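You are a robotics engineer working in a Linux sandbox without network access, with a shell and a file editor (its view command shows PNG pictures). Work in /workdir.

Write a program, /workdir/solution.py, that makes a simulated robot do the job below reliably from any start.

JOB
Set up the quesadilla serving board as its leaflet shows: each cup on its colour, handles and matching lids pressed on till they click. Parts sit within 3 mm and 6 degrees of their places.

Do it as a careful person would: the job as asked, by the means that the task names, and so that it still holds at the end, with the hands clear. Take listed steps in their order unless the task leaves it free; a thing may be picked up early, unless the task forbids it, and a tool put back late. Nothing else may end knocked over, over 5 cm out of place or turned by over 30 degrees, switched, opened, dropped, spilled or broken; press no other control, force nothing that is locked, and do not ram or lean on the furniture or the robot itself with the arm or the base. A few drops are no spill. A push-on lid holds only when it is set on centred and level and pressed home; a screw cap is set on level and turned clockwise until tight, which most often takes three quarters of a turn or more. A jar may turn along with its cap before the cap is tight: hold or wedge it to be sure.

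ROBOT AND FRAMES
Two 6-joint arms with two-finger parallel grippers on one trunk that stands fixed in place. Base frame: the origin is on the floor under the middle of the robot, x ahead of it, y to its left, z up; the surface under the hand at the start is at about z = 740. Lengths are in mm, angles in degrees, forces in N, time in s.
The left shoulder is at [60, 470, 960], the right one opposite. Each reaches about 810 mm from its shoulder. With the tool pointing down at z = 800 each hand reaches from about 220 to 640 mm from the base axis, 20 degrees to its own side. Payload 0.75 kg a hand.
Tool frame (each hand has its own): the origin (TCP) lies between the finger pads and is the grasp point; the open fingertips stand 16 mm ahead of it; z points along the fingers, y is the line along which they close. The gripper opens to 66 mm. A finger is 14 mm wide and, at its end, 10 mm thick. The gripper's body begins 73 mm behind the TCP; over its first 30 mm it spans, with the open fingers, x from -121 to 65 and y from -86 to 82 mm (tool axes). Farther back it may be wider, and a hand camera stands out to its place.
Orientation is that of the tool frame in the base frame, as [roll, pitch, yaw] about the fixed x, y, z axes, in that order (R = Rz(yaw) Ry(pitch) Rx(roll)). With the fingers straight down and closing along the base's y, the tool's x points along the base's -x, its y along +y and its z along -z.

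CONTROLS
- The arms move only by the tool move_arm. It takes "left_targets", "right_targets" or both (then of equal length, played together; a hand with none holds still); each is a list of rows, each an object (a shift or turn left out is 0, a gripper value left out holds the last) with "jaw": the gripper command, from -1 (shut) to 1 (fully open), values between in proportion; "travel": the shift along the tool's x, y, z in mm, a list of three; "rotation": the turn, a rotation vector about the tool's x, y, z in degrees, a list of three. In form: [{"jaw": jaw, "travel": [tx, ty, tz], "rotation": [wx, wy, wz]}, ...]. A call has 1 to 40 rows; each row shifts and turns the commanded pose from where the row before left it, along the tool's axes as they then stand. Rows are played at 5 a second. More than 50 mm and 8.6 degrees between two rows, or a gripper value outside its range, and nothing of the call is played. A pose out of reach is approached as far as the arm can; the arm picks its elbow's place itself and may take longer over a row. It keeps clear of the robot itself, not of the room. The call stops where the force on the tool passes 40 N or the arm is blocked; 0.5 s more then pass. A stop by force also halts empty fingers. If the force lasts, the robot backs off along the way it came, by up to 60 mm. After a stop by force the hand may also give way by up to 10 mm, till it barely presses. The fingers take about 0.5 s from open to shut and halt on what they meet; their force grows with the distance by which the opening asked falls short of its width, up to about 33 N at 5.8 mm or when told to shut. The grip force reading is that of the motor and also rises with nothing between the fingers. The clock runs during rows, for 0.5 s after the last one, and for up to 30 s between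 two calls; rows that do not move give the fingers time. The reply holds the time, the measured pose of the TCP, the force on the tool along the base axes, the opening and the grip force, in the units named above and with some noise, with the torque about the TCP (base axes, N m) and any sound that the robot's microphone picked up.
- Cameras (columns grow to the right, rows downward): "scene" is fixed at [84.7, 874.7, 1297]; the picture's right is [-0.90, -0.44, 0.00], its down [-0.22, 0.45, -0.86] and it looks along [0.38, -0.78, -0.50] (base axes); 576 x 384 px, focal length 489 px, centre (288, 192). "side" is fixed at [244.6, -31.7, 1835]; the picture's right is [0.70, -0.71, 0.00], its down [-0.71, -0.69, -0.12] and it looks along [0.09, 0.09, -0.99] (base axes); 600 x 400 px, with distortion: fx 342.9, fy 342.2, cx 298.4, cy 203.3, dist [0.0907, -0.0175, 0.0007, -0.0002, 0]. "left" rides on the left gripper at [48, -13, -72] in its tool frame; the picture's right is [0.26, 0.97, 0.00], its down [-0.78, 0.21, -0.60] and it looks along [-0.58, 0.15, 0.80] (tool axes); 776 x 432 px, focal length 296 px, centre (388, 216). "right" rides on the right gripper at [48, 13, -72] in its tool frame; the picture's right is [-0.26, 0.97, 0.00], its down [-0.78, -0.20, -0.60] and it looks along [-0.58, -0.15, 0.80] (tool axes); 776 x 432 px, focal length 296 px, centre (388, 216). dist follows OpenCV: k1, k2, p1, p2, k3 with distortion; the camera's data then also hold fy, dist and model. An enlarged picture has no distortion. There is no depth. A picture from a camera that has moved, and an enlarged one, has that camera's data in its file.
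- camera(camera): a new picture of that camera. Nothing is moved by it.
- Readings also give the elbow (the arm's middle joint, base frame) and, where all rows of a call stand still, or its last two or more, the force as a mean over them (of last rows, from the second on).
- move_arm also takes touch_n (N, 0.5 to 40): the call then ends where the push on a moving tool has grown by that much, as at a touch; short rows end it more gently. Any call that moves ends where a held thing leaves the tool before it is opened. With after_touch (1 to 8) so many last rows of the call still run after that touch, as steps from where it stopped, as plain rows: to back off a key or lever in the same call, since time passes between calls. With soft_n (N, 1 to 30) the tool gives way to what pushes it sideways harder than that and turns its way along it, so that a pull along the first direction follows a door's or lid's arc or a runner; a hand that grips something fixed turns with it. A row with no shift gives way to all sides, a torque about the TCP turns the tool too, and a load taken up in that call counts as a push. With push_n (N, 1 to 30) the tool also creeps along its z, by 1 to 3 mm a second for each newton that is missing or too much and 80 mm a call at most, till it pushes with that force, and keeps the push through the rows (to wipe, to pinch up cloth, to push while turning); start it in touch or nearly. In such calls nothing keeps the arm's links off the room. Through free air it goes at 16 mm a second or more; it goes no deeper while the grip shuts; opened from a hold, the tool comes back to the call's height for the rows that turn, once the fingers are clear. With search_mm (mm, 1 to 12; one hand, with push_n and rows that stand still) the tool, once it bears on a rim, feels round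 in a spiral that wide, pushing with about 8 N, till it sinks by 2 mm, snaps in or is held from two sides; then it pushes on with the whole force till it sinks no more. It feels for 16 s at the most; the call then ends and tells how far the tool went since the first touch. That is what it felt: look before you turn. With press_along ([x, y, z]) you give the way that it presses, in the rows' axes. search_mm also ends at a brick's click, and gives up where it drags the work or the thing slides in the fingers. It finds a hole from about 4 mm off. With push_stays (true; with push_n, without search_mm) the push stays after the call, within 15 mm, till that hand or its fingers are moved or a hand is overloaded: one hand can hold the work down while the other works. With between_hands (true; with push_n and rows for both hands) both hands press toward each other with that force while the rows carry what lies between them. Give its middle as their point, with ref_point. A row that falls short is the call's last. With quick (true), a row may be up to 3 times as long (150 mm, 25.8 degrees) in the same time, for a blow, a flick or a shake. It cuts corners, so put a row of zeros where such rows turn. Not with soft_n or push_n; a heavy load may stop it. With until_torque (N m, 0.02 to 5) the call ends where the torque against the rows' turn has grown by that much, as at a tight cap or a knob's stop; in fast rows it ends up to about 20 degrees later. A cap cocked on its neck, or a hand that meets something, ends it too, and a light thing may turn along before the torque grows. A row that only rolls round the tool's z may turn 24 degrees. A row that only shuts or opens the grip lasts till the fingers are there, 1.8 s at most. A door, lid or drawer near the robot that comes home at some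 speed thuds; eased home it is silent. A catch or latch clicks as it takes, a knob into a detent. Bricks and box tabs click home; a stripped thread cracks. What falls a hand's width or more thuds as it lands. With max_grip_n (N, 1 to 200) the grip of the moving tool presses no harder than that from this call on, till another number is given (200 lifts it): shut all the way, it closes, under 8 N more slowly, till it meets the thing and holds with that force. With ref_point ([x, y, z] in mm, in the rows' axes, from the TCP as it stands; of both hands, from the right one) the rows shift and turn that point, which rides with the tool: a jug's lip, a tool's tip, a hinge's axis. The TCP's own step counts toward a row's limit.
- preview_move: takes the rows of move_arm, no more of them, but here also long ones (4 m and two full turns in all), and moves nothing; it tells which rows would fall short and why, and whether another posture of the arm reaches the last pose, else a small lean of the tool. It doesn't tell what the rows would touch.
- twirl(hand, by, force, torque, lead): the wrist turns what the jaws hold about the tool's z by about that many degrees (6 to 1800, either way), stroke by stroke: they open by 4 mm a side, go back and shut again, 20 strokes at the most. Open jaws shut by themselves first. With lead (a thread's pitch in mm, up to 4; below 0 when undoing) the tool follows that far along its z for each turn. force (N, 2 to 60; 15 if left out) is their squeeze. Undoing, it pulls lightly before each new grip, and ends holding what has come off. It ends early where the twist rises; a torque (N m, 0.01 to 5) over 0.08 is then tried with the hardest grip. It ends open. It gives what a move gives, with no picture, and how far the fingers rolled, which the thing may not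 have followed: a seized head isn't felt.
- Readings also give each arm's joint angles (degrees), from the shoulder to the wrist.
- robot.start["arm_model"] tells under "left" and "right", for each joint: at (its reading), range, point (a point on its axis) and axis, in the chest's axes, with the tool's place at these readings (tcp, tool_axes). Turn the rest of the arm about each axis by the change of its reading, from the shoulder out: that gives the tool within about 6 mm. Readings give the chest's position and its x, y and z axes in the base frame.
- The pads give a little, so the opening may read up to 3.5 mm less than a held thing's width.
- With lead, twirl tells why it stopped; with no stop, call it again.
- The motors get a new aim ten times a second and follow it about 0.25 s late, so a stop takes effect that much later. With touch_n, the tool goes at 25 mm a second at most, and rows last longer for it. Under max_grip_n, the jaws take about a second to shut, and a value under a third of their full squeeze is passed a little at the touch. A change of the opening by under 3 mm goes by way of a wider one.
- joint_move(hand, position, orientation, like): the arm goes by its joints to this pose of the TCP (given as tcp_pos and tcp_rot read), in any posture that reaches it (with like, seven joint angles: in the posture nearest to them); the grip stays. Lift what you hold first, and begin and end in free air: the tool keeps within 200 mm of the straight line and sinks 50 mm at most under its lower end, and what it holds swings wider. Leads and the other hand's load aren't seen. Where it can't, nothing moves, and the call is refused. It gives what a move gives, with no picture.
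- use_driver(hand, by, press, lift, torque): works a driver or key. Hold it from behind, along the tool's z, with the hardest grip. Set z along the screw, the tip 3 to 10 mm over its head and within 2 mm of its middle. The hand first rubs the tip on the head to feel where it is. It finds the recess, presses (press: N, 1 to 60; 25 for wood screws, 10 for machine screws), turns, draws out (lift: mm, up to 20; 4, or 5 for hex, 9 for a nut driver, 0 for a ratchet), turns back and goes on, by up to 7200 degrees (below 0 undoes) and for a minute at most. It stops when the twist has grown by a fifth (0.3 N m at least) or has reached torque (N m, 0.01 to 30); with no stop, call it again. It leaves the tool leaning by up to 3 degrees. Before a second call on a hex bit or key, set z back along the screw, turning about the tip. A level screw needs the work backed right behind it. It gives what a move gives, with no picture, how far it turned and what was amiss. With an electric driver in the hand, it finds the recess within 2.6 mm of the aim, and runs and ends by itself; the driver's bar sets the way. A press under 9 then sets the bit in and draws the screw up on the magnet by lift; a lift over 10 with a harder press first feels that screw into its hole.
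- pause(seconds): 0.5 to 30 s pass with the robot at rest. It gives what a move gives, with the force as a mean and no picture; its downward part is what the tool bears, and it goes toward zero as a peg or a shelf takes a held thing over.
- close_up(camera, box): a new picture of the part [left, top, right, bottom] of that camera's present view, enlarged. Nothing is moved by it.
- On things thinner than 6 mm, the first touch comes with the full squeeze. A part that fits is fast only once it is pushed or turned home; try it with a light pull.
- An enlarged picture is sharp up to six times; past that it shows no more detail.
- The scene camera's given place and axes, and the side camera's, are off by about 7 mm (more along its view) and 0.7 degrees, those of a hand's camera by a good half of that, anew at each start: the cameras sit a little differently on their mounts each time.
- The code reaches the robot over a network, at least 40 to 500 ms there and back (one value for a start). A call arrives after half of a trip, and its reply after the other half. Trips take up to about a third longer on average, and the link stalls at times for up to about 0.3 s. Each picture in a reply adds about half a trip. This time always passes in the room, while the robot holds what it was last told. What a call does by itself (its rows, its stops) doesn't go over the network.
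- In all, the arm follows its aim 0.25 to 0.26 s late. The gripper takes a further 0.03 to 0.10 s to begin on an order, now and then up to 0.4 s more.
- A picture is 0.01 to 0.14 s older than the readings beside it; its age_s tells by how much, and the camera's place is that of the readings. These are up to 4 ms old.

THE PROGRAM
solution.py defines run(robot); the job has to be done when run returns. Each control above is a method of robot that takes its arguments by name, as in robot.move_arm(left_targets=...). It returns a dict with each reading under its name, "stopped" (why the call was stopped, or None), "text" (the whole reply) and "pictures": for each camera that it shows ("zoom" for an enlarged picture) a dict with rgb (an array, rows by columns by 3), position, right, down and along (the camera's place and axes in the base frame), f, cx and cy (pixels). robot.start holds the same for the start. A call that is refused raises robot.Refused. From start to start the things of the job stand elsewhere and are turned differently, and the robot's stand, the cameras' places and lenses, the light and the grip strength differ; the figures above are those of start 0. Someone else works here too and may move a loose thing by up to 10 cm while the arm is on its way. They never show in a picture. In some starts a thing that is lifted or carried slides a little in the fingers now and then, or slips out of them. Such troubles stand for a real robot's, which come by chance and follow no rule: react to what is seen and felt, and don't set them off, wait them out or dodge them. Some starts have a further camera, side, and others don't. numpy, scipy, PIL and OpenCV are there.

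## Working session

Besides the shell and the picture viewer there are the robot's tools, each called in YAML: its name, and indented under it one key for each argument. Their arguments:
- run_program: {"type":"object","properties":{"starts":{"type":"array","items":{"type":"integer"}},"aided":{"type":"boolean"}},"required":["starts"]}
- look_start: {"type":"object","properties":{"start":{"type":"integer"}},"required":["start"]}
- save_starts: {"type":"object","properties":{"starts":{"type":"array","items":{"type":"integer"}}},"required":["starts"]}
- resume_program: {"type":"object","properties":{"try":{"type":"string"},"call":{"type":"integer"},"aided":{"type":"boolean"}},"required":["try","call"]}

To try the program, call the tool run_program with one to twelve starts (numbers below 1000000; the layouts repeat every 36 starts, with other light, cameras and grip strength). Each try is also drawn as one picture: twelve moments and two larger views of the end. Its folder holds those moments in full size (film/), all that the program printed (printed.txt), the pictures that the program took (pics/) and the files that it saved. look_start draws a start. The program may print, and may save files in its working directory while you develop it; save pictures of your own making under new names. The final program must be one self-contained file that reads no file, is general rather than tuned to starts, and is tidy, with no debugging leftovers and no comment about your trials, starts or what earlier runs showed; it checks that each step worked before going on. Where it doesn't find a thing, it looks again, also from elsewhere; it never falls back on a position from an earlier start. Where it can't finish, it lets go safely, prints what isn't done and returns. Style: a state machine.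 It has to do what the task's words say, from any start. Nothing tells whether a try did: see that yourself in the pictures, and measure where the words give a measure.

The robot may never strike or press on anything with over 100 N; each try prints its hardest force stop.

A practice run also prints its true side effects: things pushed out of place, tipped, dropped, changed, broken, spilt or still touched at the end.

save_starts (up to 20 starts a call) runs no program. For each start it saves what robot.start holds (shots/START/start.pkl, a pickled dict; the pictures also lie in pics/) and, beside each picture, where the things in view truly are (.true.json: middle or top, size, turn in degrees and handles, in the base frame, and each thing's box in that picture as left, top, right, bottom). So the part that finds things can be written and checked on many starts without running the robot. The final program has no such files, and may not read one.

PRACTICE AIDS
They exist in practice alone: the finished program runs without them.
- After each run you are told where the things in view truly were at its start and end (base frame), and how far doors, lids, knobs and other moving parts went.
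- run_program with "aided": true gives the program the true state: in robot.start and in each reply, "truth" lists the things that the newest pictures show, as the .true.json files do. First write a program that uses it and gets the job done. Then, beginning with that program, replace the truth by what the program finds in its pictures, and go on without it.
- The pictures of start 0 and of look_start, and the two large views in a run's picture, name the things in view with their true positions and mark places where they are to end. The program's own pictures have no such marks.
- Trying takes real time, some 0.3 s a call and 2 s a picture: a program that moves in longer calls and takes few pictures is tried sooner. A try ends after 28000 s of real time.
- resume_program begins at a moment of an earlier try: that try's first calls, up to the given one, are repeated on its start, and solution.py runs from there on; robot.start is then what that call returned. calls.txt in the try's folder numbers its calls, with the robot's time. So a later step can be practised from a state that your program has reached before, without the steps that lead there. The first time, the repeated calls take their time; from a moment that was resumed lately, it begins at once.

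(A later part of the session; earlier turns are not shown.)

View /tmp/m.png

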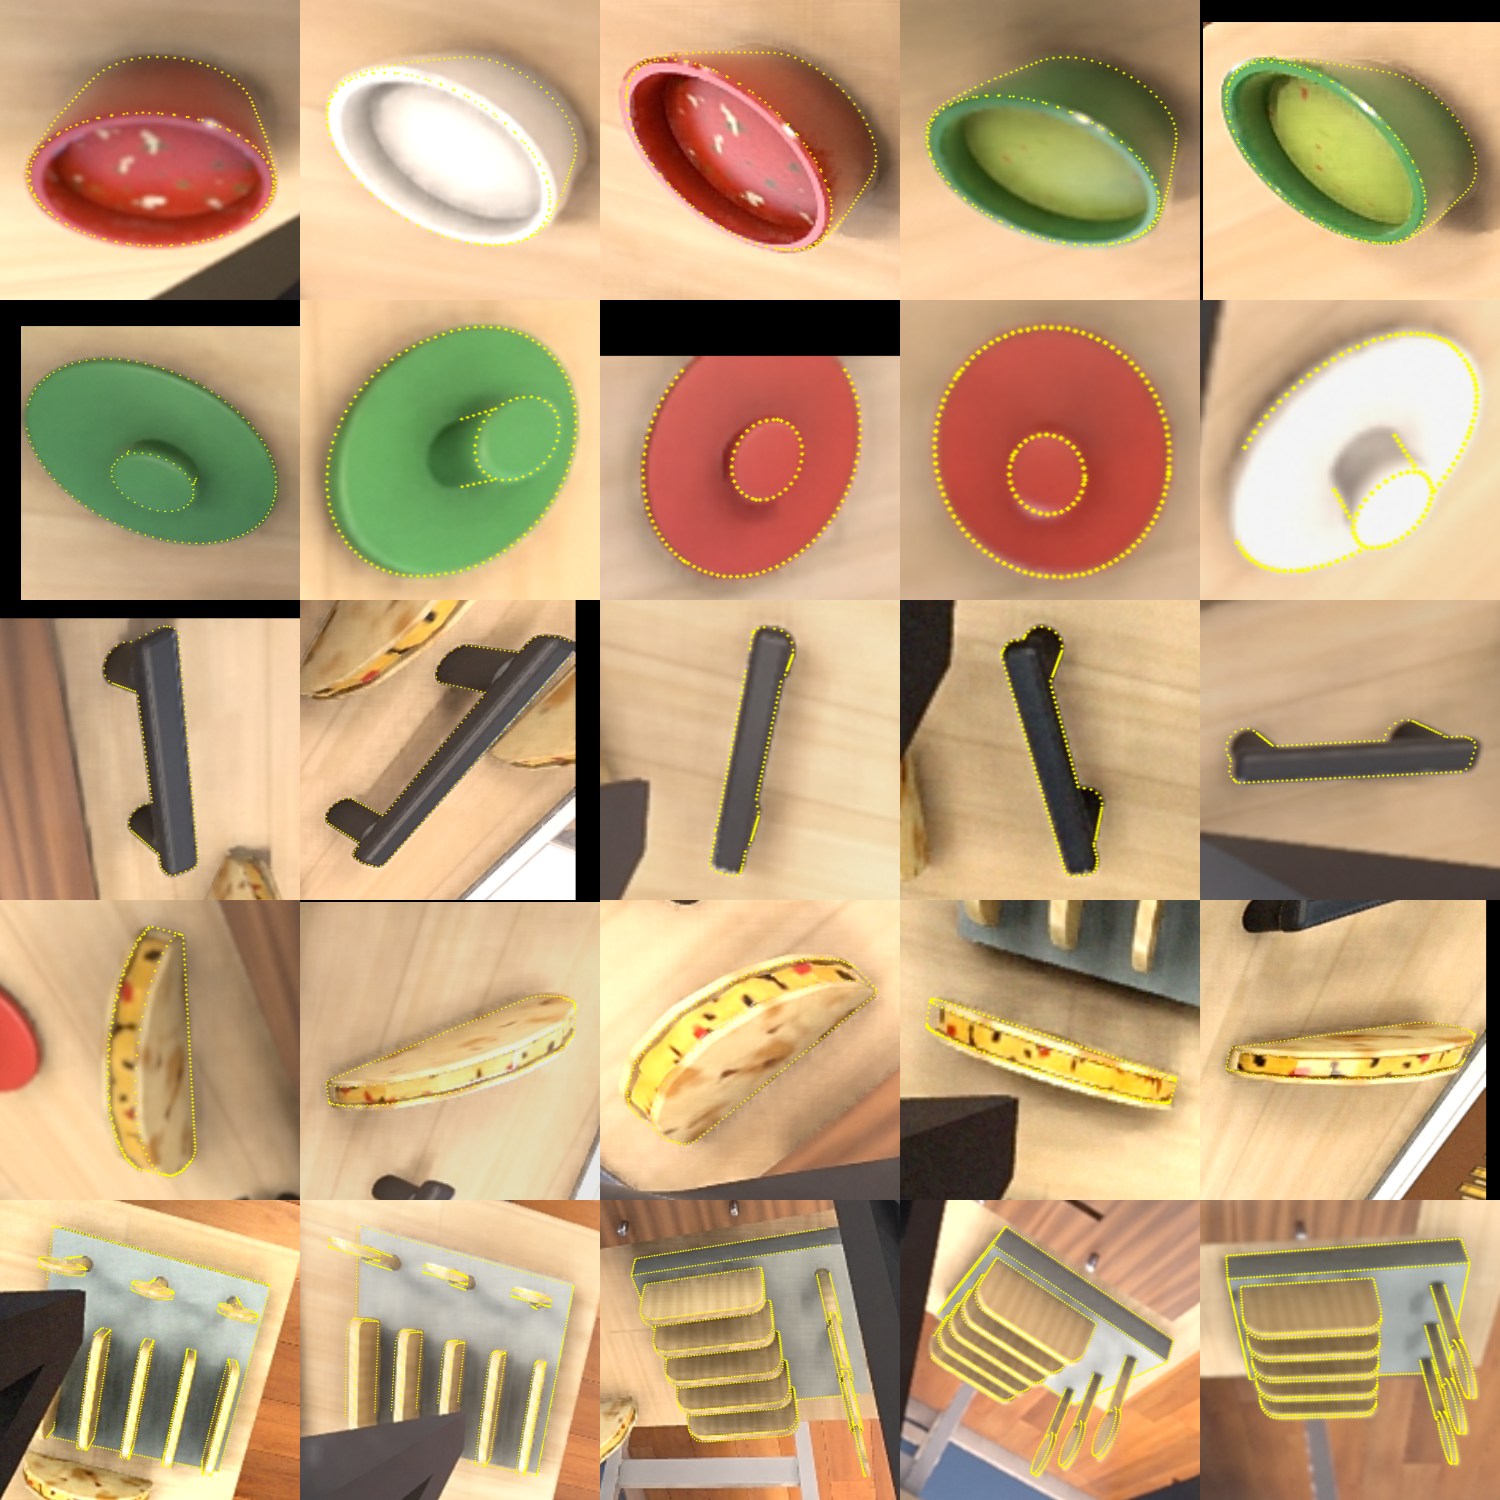

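```bash
cd /workdir/dev; ls -la; cat p1_geom.py
```

```text
total 128
drwxr-xr-x 3 agent agent  4096 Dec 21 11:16 .
drwxr-xr-x 8 agent agent  4096 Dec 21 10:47 ..
drwxr-xr-x 2 agent agent  4096 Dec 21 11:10 __pycache__
-rw-r--r-- 1 agent agent  2376 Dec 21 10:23 base.py
-rw-r--r-- 1 agent agent   268 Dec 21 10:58 build.py
-rw-r--r-- 1 agent agent   527 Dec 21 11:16 data.py
-rw-r--r-- 1 agent agent   854 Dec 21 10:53 dbg.py
-rw-r--r-- 1 agent agent  2829 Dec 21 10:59 fitdim.py
-rw-r--r-- 1 agent agent 17416 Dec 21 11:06 p1_geom.py
-rw-r--r-- 1 agent agent  2301 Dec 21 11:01 p2_shapes.py
-rw-r--r-- 1 agent agent  9198 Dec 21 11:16 p3_seeing.py
-rw-r--r-- 1 agent agent  4929 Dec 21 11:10 p4_arm.py
-rw-r--r-- 1 agent agent  1834 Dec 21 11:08 rec.py
-rw-r--r-- 1 agent agent  2516 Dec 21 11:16 shapes_fit.py
-rw-r--r-- 1 agent agent 33844 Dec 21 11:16 sol.py
-rw-r--r-- 1 agent agent  6827 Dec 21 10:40 v0.py
import cv2
import numpy as np
from scipy.optimize import least_squares
from scipy.spatial import ConvexHull
from scipy.spatial.transform import Rotation

# ---------------------------------------------------------------- geometry (mm, degrees)

RAD = np.pi / 180
UP = np.array([0.0, 0.0, 1.0])
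DOWN = np.diag([-1.0, 1.0, -1.0])


def rot(vector):
    return Rotation.from_rotvec(np.asarray(vector, float) * RAD).as_matrix()


def rotvec(R):
    return Rotation.from_matrix(R[..., :3, :3]).as_rotvec() / RAD


def turn(axis, angle):
    """The 4x4 turn about coordinate axis 0, 1 or 2."""
    T, c, s = np.eye(4), np.cos(angle * RAD), np.sin(angle * RAD)
    i, j = (axis + 1) % 3, (axis + 2) % 3
    T[i, i], T[i, j], T[j, i], T[j, j] = c, -s, s, c
    return T


def pose(R=None, p=(0, 0, 0)):
    T = np.eye(4)
    if R is not None:
        T[:3, :3] = R
    T[:3, 3] = p
    return T


def shift(x=0.0, y=0.0, z=0.0):
    return pose(None, (x, y, z))


def flat(x, y, z, yaw=0.0):
    return shift(x, y, z) @ turn(2, yaw)


def inv(T):
    return pose(T[:3, :3].T, -T[:3, :3].T @ T[:3, 3])


def apply(T, points):
    return np.asarray(points, float) @ T[:3, :3].T + T[:3, 3]


def nudge(T, d):
    """T shifted by d[:3] and turned by d[3:], both in its own axes."""
    return T @ pose(rot(d[3:]), d[:3])


def offset(A, B):
    """The nudge that takes A to B."""
    D = inv(A) @ B
    return np.r_[D[:3, 3], rotvec(D)]


def yaw_of(T):
    return np.arctan2(T[1, 0], T[0, 0]) / RAD


def lean_of(T):
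    return np.arccos(np.clip(T[2, 2], -1, 1)) / RAD


def norm(v):
    return float(np.linalg.norm(v))


def unit(v):
    return v / (np.linalg.norm(v, axis=-1, keepdims=True) + 1e-12)


# ---------------------------------------------------------------- arm kinematics

HANDS = ("left", "right")
SIDE = {"left": 1, "right": -1}
SHOULDER = {hand: np.array([60.0, 470.0 * SIDE[hand], 960.0]) for hand in HANDS}
UPPER_ARM, FOREARM, HAND_LENGTH = 305.85, 300.0, 199.7
REACH = 597.0


def forward(hand, q):
    T = pose(None, SHOULDER[hand]) @ turn(2, q[0]) @ turn(1, q[1]) @ shift(UPPER_ARM)
    T = T @ turn(1, q[2]) @ shift(FOREARM) @ turn(0, q[3]) @ turn(1, q[4]) @ turn(0, q[5])
    return T @ shift(HAND_LENGTH) @ turn(1, 90)


def wrist(hand, T):
    """The wrist's centre, seen from the shoulder."""
    return T[..., :3, 3] - HAND_LENGTH * T[..., :3, 2] - SHOULDER[hand]


def inverse(hand, T):
    w = wrist(hand, T)
    cos = np.clip((w @ w - UPPER_ARM ** 2 - FOREARM ** 2) / (2 * UPPER_ARM * FOREARM), -1, 1)
    elbow = np.arccos(cos)
    pitch = -np.arctan2(w[2], norm(w[:2])) - np.arctan2(FOREARM * np.sin(elbow), UPPER_ARM + FOREARM * cos)
    q = np.array([np.arctan2(w[1], w[0]), pitch, elbow]) / RAD
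    M = (turn(2, q[0]) @ turn(1, q[1] + q[2])).T @ pose(T[:3, :3]) @ turn(1, -90)
    rest = [np.arctan2(M[1, 0], -M[2, 0]), np.arccos(np.clip(M[0, 0], -1, 1)), np.arctan2(M[0, 1], M[0, 2])]
    return np.r_[q, np.array(rest) / RAD]


def nominal_mount(hand):
    """The hand camera's frame (right, down, along) in the tool frame, before calibration."""
    s = SIDE[hand]
    U, _, V = np.linalg.svd([[0.256 * s, -0.7757, -0.5768], [0.9667, 0.2054 * s, 0.1528 * s], [0, -0.5966, 0.8024]])
    return pose(U @ V, (48.2, -12.8 * s, -72.6))


# ---------------------------------------------------------------- shapes

class Solid:
    """A convex piece: its planes, samples along its edges, and points on its skin."""

    def __init__(self, points, step=2.0, drawn=True):
        points = np.asarray(points, float)
        hull = ConvexHull(points)
        self.corners = points[hull.vertices]
        self.planes = np.unique(hull.equations.round(4), axis=0)
        self.centre = (self.corners.min(0) + self.corners.max(0)) / 2
        self.radius = np.linalg.norm(self.corners - self.centre, axis=1).max()
        rows = []
        for i, facet in enumerate(hull.simplices if drawn else []):
            for k, j in enumerate(hull.neighbors[i]):
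                n1, n2 = hull.equations[i, :3], hull.equations[j, :3]
                if j > i and n1 @ n2 < 0.9995:
                    a, b = points[np.delete(facet, k)]
                    count = max(1, round(norm(b - a) / step))
                    rows += [np.r_[a + (b - a) * (m + 0.5) / count, unit(b - a), n1, n2, norm(b - a) / count / step]
                             for m in range(count)]
        self.edges = np.array(rows).reshape(-1, 13)

    def depth(self, points):
        """How far each point lies outside (negative: inside), by the nearest plane."""
        return (points @ self.planes[:, :3].T + self.planes[:, 3]).max(1)

    def hides(self, eye, points, margin):
        """Which points are hidden from the eye by this piece, grown by the margin."""
        rays = points - eye
        along = np.clip(rays @ (self.centre - eye) / (rays * rays).sum(1), 0, 1)
        near = np.linalg.norm(eye + along[:, None] * rays - self.centre, axis=1) < self.radius + margin + 1
        if near.any():
            start = self.planes[:, :3] @ eye + self.planes[:, 3] - margin
            slope = rays[near] @ self.planes[:, :3].T
            t = -start / np.where(np.abs(slope) < 1e-9, 1e-9, slope)
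            enter = np.where(slope < 0, t, 0).max(1)
            near[near] = enter < np.where(slope >= 0, t, 1).min(1).clip(None, 1)
        return near


def box(x0, x1, y0, y1, z0, z1):
    return np.array([(x, y, z) for x in (x0, x1) for y in (y0, y1) for z in (z0, z1)], float)


def lathe(profile, sides=32, x=0.0, y=0.0):
    a = np.arange(sides) * 2 * np.pi / sides
    grow = 2 / (1 + np.cos(np.pi / sides))
    return np.vstack([np.c_[x + r * grow * np.cos(a), y + r * grow * np.sin(a), z + 0 * a] for r, z in profile])


def slab(outline, thickness):
    """An outline in the x-z plane, thickened along y."""
    return np.array([(x, y, z) for x, z in outline for y in (-thickness / 2, thickness / 2)], float)


def loop(points, step, contrast=(0, 0, 0), weight=1.0, trim=0.0):
    """Marks along a closed outline on a level face: place, tangent, inward way, contrast, weight."""
    points, rows = np.asarray(points, float), []
    for a, b in zip(points, np.roll(points, -1, 0)):
        length, t = norm(b - a), unit(b - a)
        count = max(1, round((length - 2 * trim) / step))
        rows += [np.r_[a + t * (trim + (length - 2 * trim) * (m + 0.5) / count), t, np.cross(UP, t), contrast, weight]
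                 for m in range(count)]
    return np.array(rows)


def circle(x, y, z, r, step, contrast=(0, 0, 0), weight=1.0):
    sides = max(8, round(2 * np.pi * r / step))
    a = np.arange(sides) * 2 * np.pi / sides
    r = r / np.cos(np.pi / sides)
    return loop(np.c_[x + r * np.cos(a), y + r * np.sin(a), z + 0 * a], 1e3, contrast, weight)


class Shape:
    """Convex pieces with drawn marks on them. The contrast of an edge is the way in which the
    colour features change when going inward across it; all zero if that isn't known."""

    def __init__(self, solids, marks=(), contrast=(0, 0, 0), crease=0.5):
        self.solids, self.contrast, self.crease = solids, np.array(contrast, float), crease
        self.marks = np.vstack(marks) if len(marks) else np.zeros((0, 13))
        self.corners = np.vstack([s.corners for s in solids])

    def hides(self, eye, points, margin):
        hidden = np.zeros(len(points), bool)
        for solid in self.solids:
            hidden |= solid.hides(eye, points, margin)
        return hidden

    def seen_marks(self, eye):
        marks = self.marks[self.marks[:, 2] < eye[2]]
        return marks[~self.hides(eye, marks[:, :3], -0.3)]

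    def outline(self, eye):
        """All edge samples that can be seen from the eye, in the form of marks."""
        found = [self.seen_marks(eye)]
        for solid in self.solids:
            E = solid.edges
            front1, front2 = (((eye - E[:, :3]) * E[:, k:k + 3]).sum(1) > 0 for k in (6, 9))
            rim = front1 != front2
            keep = rim | (front1 & front2 & ((E[:, 6:9] * E[:, 9:12]).sum(1) < 0.6) & (self.crease > 0))
            E, rim = E[keep], rim[keep]
            seen, backed = np.ones(len(E), bool), np.zeros(len(E), bool)
            beyond = E[:, :3] + 100 * unit(E[:, :3] - eye)
            for other in self.solids:
                if other is not solid and len(E):
                    seen &= ~other.hides(eye, E[:, :3], 0.2)
                    backed |= other.hides(eye, beyond, 0.0)
            free = rim & ~backed
            marks = np.c_[E[:, :6], -(E[:, 6:9] + E[:, 9:12]), free[:, None] * self.contrast,
                          E[:, 12] * np.where(free, 1.0, self.crease)]
            found.append(marks[seen & (marks[:, 12] > 0)])
        return np.vstack(found)


# ---------------------------------------------------------------- pictures and model fitting

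def camera_frame(picture):
    U, _, V = np.linalg.svd(np.array([picture["right"], picture["down"], picture["along"]]).T)
    return pose(U @ V, picture["position"])


class View:
    """A picture with its camera frame and its colour features (brightness, redness, yellowness)."""

    def __init__(self, picture, frame, blockers=()):
        self.frame, self.blockers = frame, list(blockers)
        self.f, self.centre = picture["f"], np.array([picture["cx"], picture["cy"]]) - 0.5
        rgb = picture["rgb"].astype(np.float32)
        self.size = np.array(rgb.shape[1::-1])
        self.rgb = rgb / max(np.percentile(rgb[::4, ::4].mean(2), 88), 8.0)
        log = np.log(self.rgb + 0.06)
        light = 2 * np.sqrt(self.rgb @ np.float32([0.3, 0.59, 0.11]) + 0.01)
        self.features = np.dstack([light, 0.7 * (log[..., 0] - log[..., 1]), 0.7 * (log[..., 1] - log[..., 2])])
        self.blurred, self.classes = {}, {}

    @property
    def eye(self):
        return self.frame[:3, 3]

    def smooth(self, sigma):
        sigma = round(sigma, 1)
        if sigma not in self.blurred:
            self.blurred[sigma] = cv2.GaussianBlur(self.features, (0, 0), sigma)
        return self.blurred[sigma]

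    def free(self):
        """The pixels that no blocker covers."""
        mask = np.ones(self.size[::-1], np.uint8)
        for shape, T in self.blockers:
            for solid in shape.solids:
                corners = apply(T, solid.corners)
                if ((corners - self.eye) @ self.frame[:3, 2]).max() > 0:
                    hull = cv2.convexHull(self.project(corners).clip(-3e4, 3e4).astype(np.int32))
                    cv2.fillConvexPoly(mask, hull, 0)
        return cv2.erode(mask, np.ones((7, 7)))

    def project(self, points):
        X = apply(inv(self.frame), points)
        return self.centre + self.f * X[..., :2] / np.maximum(X[..., 2:], 1.0)

    def cast(self, pixels, z):
        """Where the rays through the pixels meet the level plane at height z."""
        pixels = np.asarray(pixels, float)
        rays = np.c_[(pixels - self.centre) / self.f, np.ones(len(pixels))] @ self.frame[:3, :3].T
        return self.eye + rays * ((z - self.eye[2]) / np.minimum(rays[:, 2], -1e-3))[:, None]

    def sees(self, points, blockers=(), margin=1.5):
        uv = self.project(points)
        seen = ((uv > 3) & (uv < self.size - 4)).all(1) & ((points - self.eye) @ self.frame[:3, 2] > 15)
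        for shape, T in self.blockers + list(blockers):
            if seen.any():
                back = inv(T)
                seen[seen] = ~shape.hides(apply(back, self.eye), apply(back, points[seen]), margin)
        return seen

    def sample(self, pixels, sigma=0.6):
        return cv2.remap(self.smooth(sigma), np.atleast_3d(pixels).astype(np.float32), None, cv2.INTER_LINEAR,
                         borderMode=cv2.BORDER_REPLICATE)


class Edges:
    """The edges that a shape at a pose should show in a view, and how they move when it is nudged."""

    def __init__(self, view, shape, T, blockers):
        marks = shape.outline(apply(inv(T), view.eye))
        self.total = marks[:, 12].sum()
        marks = marks[view.sees(apply(T, marks[:, :3]), blockers)]
        self.view, self.marks, self.contrast = view, marks, marks[:, 9:12]
        M = inv(view.frame) @ T
        X, R = apply(M, marks[:, :3]), M[:3, :3]
        self.uv = view.centre + view.f * X[:, :2] / X[:, 2:]
        tangent = marks[:, 3:6] @ R.T
        tangent = tangent[:, :2] - X[:, :2] / X[:, 2:] * tangent[:, 2:]
        self.weight = marks[:, 12] * np.clip(1.5 * np.linalg.norm(tangent, axis=1), 0, 1)
        self.tangent = unit(tangent)
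        normal = self.tangent[:, ::-1] * (1, -1)
        slope = np.c_[normal, -(normal * X[:, :2]).sum(1) / X[:, 2]] * (view.f / X[:, 2:]) @ R
        inward = np.where((slope * marks[:, 6:9]).sum(1) < 0, -1.0, 1.0)[:, None]
        self.normal, slope = normal * inward, slope * inward
        self.jacobian = np.c_[slope, np.cross(marks[:, :3], slope) * RAD]

    def responses(self, half, step):
        """Edge strength along each sample's normal, at 2 * half + 1 places."""
        k = np.arange(-half - 1, half + 2) * step
        line = self.uv[:, None] + k[None, :, None] * self.normal[:, None]
        along = 1.3 * step * self.tangent[:, None]
        values = sum(self.view.sample(line + s * along, 0.6 * step) for s in (-1, 0, 1)) / 3
        change = (values[:, 2:] - values[:, :-2]) / 2
        strength = np.linalg.norm(change, axis=2)
        signed = (change * self.contrast[:, None]).sum(2)
        known = self.contrast.any(1)[:, None]
        inside = ((line > 0) & (line < self.view.size - 1)).all(2)[:, 1:-1]
        return np.where(known, np.sqrt(np.clip(signed, 0, None) * strength), strength) * inside


class Fit:
    """A fitted pose with its support (share of the seen edges found) and its information matrix."""

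    def __init__(self, T, support=0.0, seen=0.0, share=0.0, information=None):
        self.T, self.support, self.seen, self.share = T, support, seen, share
        self.information = np.zeros((6, 6)) if information is None else information


def search(edges, spread, start, rng):
    """The best nudge (in standard deviations) over whole response profiles, by cross-entropy search."""
    moves = np.hstack([e.jacobian.T for e in edges]).T @ spread
    step = float(np.clip(np.percentile(np.linalg.norm(moves, axis=1), 80) / 8, 1.0, 6.0))
    half = 30
    table = np.vstack([e.responses(half, step) for e in edges])
    table = table / (table + 0.04)
    table = (table - table.mean(1, keepdims=True)) * np.concatenate([e.weight for e in edges])[:, None]
    table[:, [0, -1]] = 0
    pick = rng.permutation(len(table))[:350]
    table, moves = table[pick].astype(np.float32), (moves[pick] / step).astype(np.float32)
    rows = np.arange(len(table)) * table.shape[1]
    scale = np.abs(table).max(1).sum() + 1e-6

    def score(z):
        index = np.clip(z.astype(np.float32) @ moves.T + (half + 0.5), 0, 2 * half).astype(np.int32)
        return table.ravel()[index + rows].sum(1) / scale - 0.006 * ((z + start) ** 2).sum(1)

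    n = spread.shape[1]
    z = np.vstack([np.zeros(n), rng.normal(size=(4000, n)) * rng.choice([0.4, 0.9, 1.4], (4000, 1)) - start])
    for width in (0.35, 0.2, 0.12, 0.07, 0.04):
        elite = z[np.argsort(-score(z))[:24]]
        z = np.vstack([elite, np.repeat(elite, 30, 0) + rng.normal(size=(720, n)) * width])
    return z[np.argmax(score(z))], step


def track(views, shape, T, sigma, blockers=(), coarse=True):
    """Fits a shape to one or more views. sigma holds the prior's standard deviations of a nudge
    of T, or is a matrix whose columns are such nudges."""
    sigma = np.asarray(sigma, float)
    spread = np.diag(sigma)[:, sigma > 0] if sigma.ndim == 1 else sigma
    z, rng, step = np.zeros(spread.shape[1]), np.random.default_rng(0), 1.0

    def edges_now():
        found = [Edges(view, shape, nudge(T, spread @ z), blockers) for view in views]
        return [e for e in found if len(e.uv)]

    for narrow in (1.0, 0.35) if coarse else ():
        edges = edges_now()
        if sum(len(e.uv) for e in edges) < 8:
            return Fit(T)
        dz, step = search(edges, spread * narrow, z * (narrow == 1), rng)
        z = z + dz * narrow
    for half, step in ((4, min(max(step, 1.5), 3.0)), (4, 1.0), (3, 1.0)):
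        edges = edges_now()
        if sum(len(e.uv) for e in edges) < 8:
            return Fit(T)
        table = np.vstack([e.responses(half, step) for e in edges])
        rows = np.arange(len(table))
        peak = (table * np.exp(-0.5 * (np.arange(-half, half + 1) / half) ** 2))[:, 1:-1].argmax(1) + 1
        a, b, c = table[rows, peak - 1], table[rows, peak], table[rows, peak + 1]
        found = (peak - half + np.clip((a - c) / (2 * (a - 2 * b + c) - 1e-9), -1, 1)) * step
        weight = np.concatenate([e.weight for e in edges])
        quality = b ** 2 / (b ** 2 + 0.02 ** 2) * (b > 0.9 * np.maximum(a, c))
        J = np.vstack([e.jacobian for e in edges])
        A, dz = J @ spread, 0 * z
        for _ in range(6):
            agree = quality / (1 + ((found - A @ dz) / (0.45 * half * step)) ** 2) ** 2
            w = weight * agree * min(1.0, 60 / weight.sum())
            dz = np.linalg.solve(A.T @ (A * w[:, None]) + np.eye(len(z)), A.T @ (w * found) - z)
        z = z + dz
    seen = sum(e.marks[:, 12].sum() for e in edges)
    return Fit(nudge(T, spread @ z), float(weight @ agree / weight.sum()), float(weight.sum()),
               float(seen / sum(e.total for e in edges)), J.T @ (J * w[:, None]))
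```

```bash
cd /workdir/dev; cat p2_shapes.py p3_seeing.py
```

```text
# ---------------------------------------------------------------- the things of the job

TABLE_Z, BOARD_Z = 740.0, 764.0
SLOTS = [-112.0 + 29 * k for k in range(5)]
WELL_U, HOLE_U, PEG_U, PEG_V = 54.0, 105.0, 143.0, 36.0
LANES = {"red": -63.0, "white": 0.0, "green": 63.0}
DARKER = (-1, 0, 0)
TINT = {"red": (0, 1, 0), "white": (0.7, -0.5, -0.5), "green": (0, -1, 0)}


def rectangle(x0, x1, y0, y1, z=0.0):
    return [(x0, y0, z), (x1, y0, z), (x1, y1, z), (x0, y1, z)]


class BoardShape(Shape):
    """The board, with its origin in the middle of its top and x toward the wells."""

    def __init__(self):
        marks = [loop(rectangle(u - 3.6, u + 3.6, -25.6, 25.6), 3, DARKER, trim=1) for u in SLOTS]
        for colour, v in LANES.items():
            marks += [circle(WELL_U, v, -9.6, 14, 3, TINT[colour]), circle(WELL_U, v, 0, 24, 4, DARKER, 0.4),
                      circle(HOLE_U, v, 0, 4.8, 2, DARKER)]
        marks.append(loop(rectangle(-160, 160, -100, 100), 6, DARKER, 0.5, trim=2))
        super().__init__([Solid(box(-160, 160, -100, 100, -24, 0), drawn=False)], marks)

    def seen_marks(self, eye):
        place, inward = self.marks[:, :3], self.marks[:, 6:9]
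        at_top = place + (eye - place) * (place[:, 2:] / (place[:, 2:] - eye[2]))
        sunk = (place[:, 2] < 0) & (np.linalg.norm((at_top - place - 14 * inward)[:, :2], axis=1) > 22.5)
        facing = ((eye - place) * inward).sum(1) < 0
        near_side = (self.marks[:, 12] == 0.5) & facing
        return self.marks[~(sunk | near_side)]


FINGER_WEDGE = np.array([(x, y, 16.0) for x in (8.2, -1.7) for y in (0.1, 1.95)]
                        + [(x, y, -36.4) for x in (18.65, -20.7) for y in (5.4, 25.0)])
FINGER_ROOT = np.array([(x, y, z) for x, z, y0, y1 in ((18, -36, 5, 25), (-21, -36, 5, 25), (25, -46, 6, 30),
                                                       (28, -58, 6, 32), (25, -75, 6, 34), (-32, -60, 6, 32),
                                                       (-32, -75, 6, 34)) for y in (y0, y1)], float)


def fingers(opening, drawn=False):
    return Shape([Solid((piece + (0, opening / 2, 0)) * (1, side, 1), 1.0, drawn and piece is FINGER_WEDGE)
                  for side in (1, -1) for piece in (FINGER_WEDGE, FINGER_ROOT)], contrast=DARKER, crease=0)


BOARD = BoardShape()


# ---------------------------------------------------------------- finding things

class Plan:
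    """A level grid over a part of the table, onto which views are laid."""

    def __init__(self, x0, x1, y0, y1, cell):
        self.cell, self.corner = cell, np.array([x0, y0], float)
        self.y, self.x = np.mgrid[y0:y1:cell, x0:x1:cell]

    def lay(self, view, image, z):
        """The image as it lies on the plane at height z, and where that plane is in sight."""
        points = np.stack([self.x, self.y, z + 0 * self.x], -1)
        pixels = view.project(points).astype(np.float32)
        ahead = (points - view.eye) @ view.frame[:3, 2] > 30
        free = cv2.remap(view.free(), pixels, None, cv2.INTER_NEAREST, borderValue=0) * ahead
        return cv2.remap(image, pixels, None, cv2.INTER_LINEAR, borderMode=cv2.BORDER_REPLICATE), free.astype(np.float32)

    def correlate(self, maps, points, weights, yaw):
        """For each place of a turned pattern of points: the sum of the maps under them, with their weights."""
        cells = np.rint(apply(turn(2, yaw), points)[:, :2] / self.cell).astype(int)
        half = np.abs(cells).max()
        total = 0
        for image, weight in zip(maps, weights):
            kernel = np.zeros((2 * half + 1, 2 * half + 1), np.float32)
            np.add.at(kernel, (cells[:, 1] + half, cells[:, 0] + half), weight)
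            total = total + cv2.filter2D(image, -1, kernel, borderType=cv2.BORDER_CONSTANT)
        return total

    def peaks(self, scores, yaws, z, count, apart):
        """The best poses in a stack of score maps, one for each yaw."""
        scores = np.array(scores)
        best, found = scores.max(0), []
        for _ in range(count):
            row, column = np.unravel_index(best.argmax(), best.shape)
            x, y = self.x[row, column], self.y[row, column]
            found.append((float(best[row, column]), flat(x, y, z, yaws[scores[:, row, column].argmax()])))
            best[np.hypot(self.x - x, self.y - y) < apart] = -np.inf
        return found


def sweep_board(view, plan, yaws, marks):
    """Poses at which the board's marks match the slopes of brightness and redness in a view."""
    image, free = plan.lay(view, view.smooth(1.0), BOARD_Z - 2)
    image, free = cv2.GaussianBlur(image, (0, 0), 1.0), cv2.erode(free, np.ones((3, 3)))
    maps = []
    for channel in (0, 1):
        slope = [cv2.Sobel(image[..., channel], -1, *order) / 8 for order in ((1, 0), (0, 1))]
        maps += [s / (np.hypot(*slope) + 0.05) * free for s in slope]
    scores = []
    for yaw in yaws:
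        inward = apply(turn(2, yaw), marks[:, 6:9])
        weights = [inward[:, axis] * marks[:, 9 + channel] * marks[:, 12] for channel in (0, 1) for axis in (0, 1)]
        scores.append(plan.correlate(maps, marks[:, :3], weights, yaw) / marks[:, 12].sum())
    return plan.peaks(scores, yaws, BOARD_Z, 4, 20)


def about(frame, T, sigma):
    """Nudges of T that amount to nudges of another frame with the given standard deviations."""
    D = inv(frame) @ T
    R, p = D[:3, :3].T, D[:3, 3]
    swing = np.cross(np.eye(3), p).T * RAD
    return np.block([[R, R @ swing], [np.zeros((3, 3)), R]]) * np.asarray(sigma, float)


class Calibration:
    """What turns one arm's readings into true poses: joint offsets, a last small nudge, the camera's mount."""

    SPREAD = np.array([1.5, 1.5, 1.5, 2.5, 2.5, 2.5, 1.0, 1.0, 1.0, 0.3, 0.3, 0.3])

    def __init__(self, hand):
        self.hand, self.values, self.mount = hand, np.zeros(12), nominal_mount(hand)

    def true(self, reading, values=None):
        values = self.values if values is None else values
        return nudge(forward(self.hand, inverse(self.hand, reading) + values[:6]), values[6:])

    def reading(self, true):
        return forward(self.hand, inverse(self.hand, true @ inv(nudge(np.eye(4), self.values[6:]))) - self.values[:6])

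    def view(self, picture, hand_shape):
        reading = camera_frame(picture) @ inv(nominal_mount(self.hand))
        tool = self.true(reading)
        view = View(picture, tool @ self.mount, [(hand_shape, tool)])
        view.reading, view.tool = reading, tool
        return view

    def fit_mount(self, picture, opening):
        """Finds the camera's place on the hand from the fingers' outline."""
        nominal = nominal_mount(self.hand)
        fit = track([View(picture, nominal)], fingers(opening, True), np.eye(4), [4, 3, 4, 0.35, 0.35, 0.35])
        if fit.support > 0.65:
            self.mount = inv(fit.T) @ nominal
        return fit.support > 0.65


class Sighting:
    """The board's pose in a hand's tool frame, at a reading of that arm."""

    def __init__(self, calibration, view, fit):
        self.calibration, self.reading, self.board = calibration, view.reading, inv(view.tool) @ fit.T
        noise = about(view.tool, fit.T, [0.4, 0.4, 0.4, 0.12, 0.12, 0.12])
        covariance = np.linalg.inv(fit.information + 1e-4 * np.eye(6)) + noise @ noise.T
        self.whiten = np.linalg.cholesky(np.linalg.inv(covariance)).T


def calibrate(calibrations, sightings, board):
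    """Adjusts both arms and the board's place to all sightings; returns the board and each sighting's misfit."""
    def misfits(x):
        placed = flat(x[0], x[1], BOARD_Z, x[2])
        values = {c: x[3 + 12 * i:15 + 12 * i] for i, c in enumerate(calibrations)}
        return np.array([s.whiten @ offset(s.calibration.true(s.reading, values[s.calibration]) @ s.board, placed)
                         for s in sightings])

    spread = np.tile(Calibration.SPREAD, len(calibrations))
    start = np.concatenate([[board[0, 3], board[1, 3], yaw_of(board)]] + [c.values for c in calibrations])
    x = least_squares(lambda x: np.r_[misfits(x).ravel(), x[3:] / spread], start, xtol=1e-5, ftol=1e-5).x
    for i, calibration in enumerate(calibrations):
        calibration.values = x[3 + 12 * i:15 + 12 * i]
    return flat(x[0], x[1], BOARD_Z, x[2]), np.sqrt((misfits(x) ** 2).mean(1))


def ramp(value, zero, one):
    return np.clip((value - zero) / (one - zero), 0, 1)


def colours(view):
    """How well each pixel fits each of the things' colours, judged against the table's colour in that view."""
    if not view.classes:
        features = view.smooth(0.8)
        laid, free = Plan(280, 720, -520, 480, 6.0).lay(view, features, TABLE_Z)
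        sample = laid[free > 0]
        if len(sample) > 100:
            sample = sample[(sample[:, 2] > 0.09) & (np.abs(sample[:, 1] - 0.13) < 0.14)
                            & (sample[:, 0] > 0.8 * np.percentile(sample[:, 0], 85))]
        table = np.median(sample, 0) if len(sample) > 60 else np.array([1.9, 0.14, 0.2])
        light, red, yellow = (features[..., 0] / table[0]) ** 2, features[..., 1] - table[1], features[..., 2] - table[2]
        pale = ramp(yellow / table[2], -0.25, -0.55) * ramp(red, 0.08, 0.02) * ramp(red, -0.32, -0.24)
        view.classes = {
            "red": ramp(red, 0.3, 0.45) * ramp(yellow, 0.25, 0.1),
            "green": ramp(red, -0.14, -0.26) * ramp(yellow, -0.1, 0.02),
            "white": pale * ramp(light, 0.5, 0.75) * ramp(yellow, -0.42, -0.32),
            "grey": pale * ramp(light, 1.15, 0.95) * ramp(light, 0.2, 0.3) * ramp(red, -0.03, -0.09),
            "black": ramp(light, 0.45, 0.3) * ramp(np.abs(red + 0.08), 0.2, 0.12) * ramp(yellow, 0.02, -0.06),
            "orange": ramp(yellow, 0.2, 0.4) * ramp(red, -0.12, -0.04),
        }
    return view.classes


def ring(radius, count):
    a = np.arange(count) * 2 * np.pi / count
    return np.c_[radius * np.cos(a), radius * np.sin(a), 0 * a]


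def patch(x0, x1, y0, y1, step=4.0):
    return np.array([(x, y, 0) for x in np.arange(x0, x1 + 0.1, step) for y in np.arange(y0, y1 + 0.1, step)])


def sweep_colour(views, plan, colour, z, inside, outside, yaws, count, apart):
    """Poses at which a level pattern at height z has the colour on its inside points and not on the others."""
    total, weight = 0, 1e-3
    for view in views:
        image, free = plan.lay(view, colours(view)[colour].astype(np.float32), z)
        height = view.eye[2] - z
        distance = np.sqrt((plan.x - view.eye[0]) ** 2 + (plan.y - view.eye[1]) ** 2 + height ** 2)
        quality = free * (height / distance) ** 6 * (300 / distance) ** 2
        total, weight = total + image * quality, weight + quality
    image = (total / weight).astype(np.float32)
    weights = np.r_[np.full(len(inside), 1 / len(inside)), np.full(len(outside), -1 / len(outside))]
    scores = [plan.correlate([image], np.vstack([inside, outside]), [weights], yaw) for yaw in yaws]
    return plan.peaks(scores, yaws, z, count, apart)


def best_views(views, shape, T, count, blockers=()):
    """The views that show most of a shape, most closely and from above."""
    points = apply(T, shape.corners[::max(1, len(shape.corners) // 24)])

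    def worth(view):
        ray = view.eye - points.mean(0)
        return view.sees(points, blockers).mean() ** 3 * (ray[2] / norm(ray)) / max(norm(ray), 150)
    ranked = sorted(((worth(view), i) for i, view in enumerate(views)), reverse=True)[:count]
    return [views[i] for value, i in ranked if value > 0.25 * ranked[0][0] and value > 1e-4]
```

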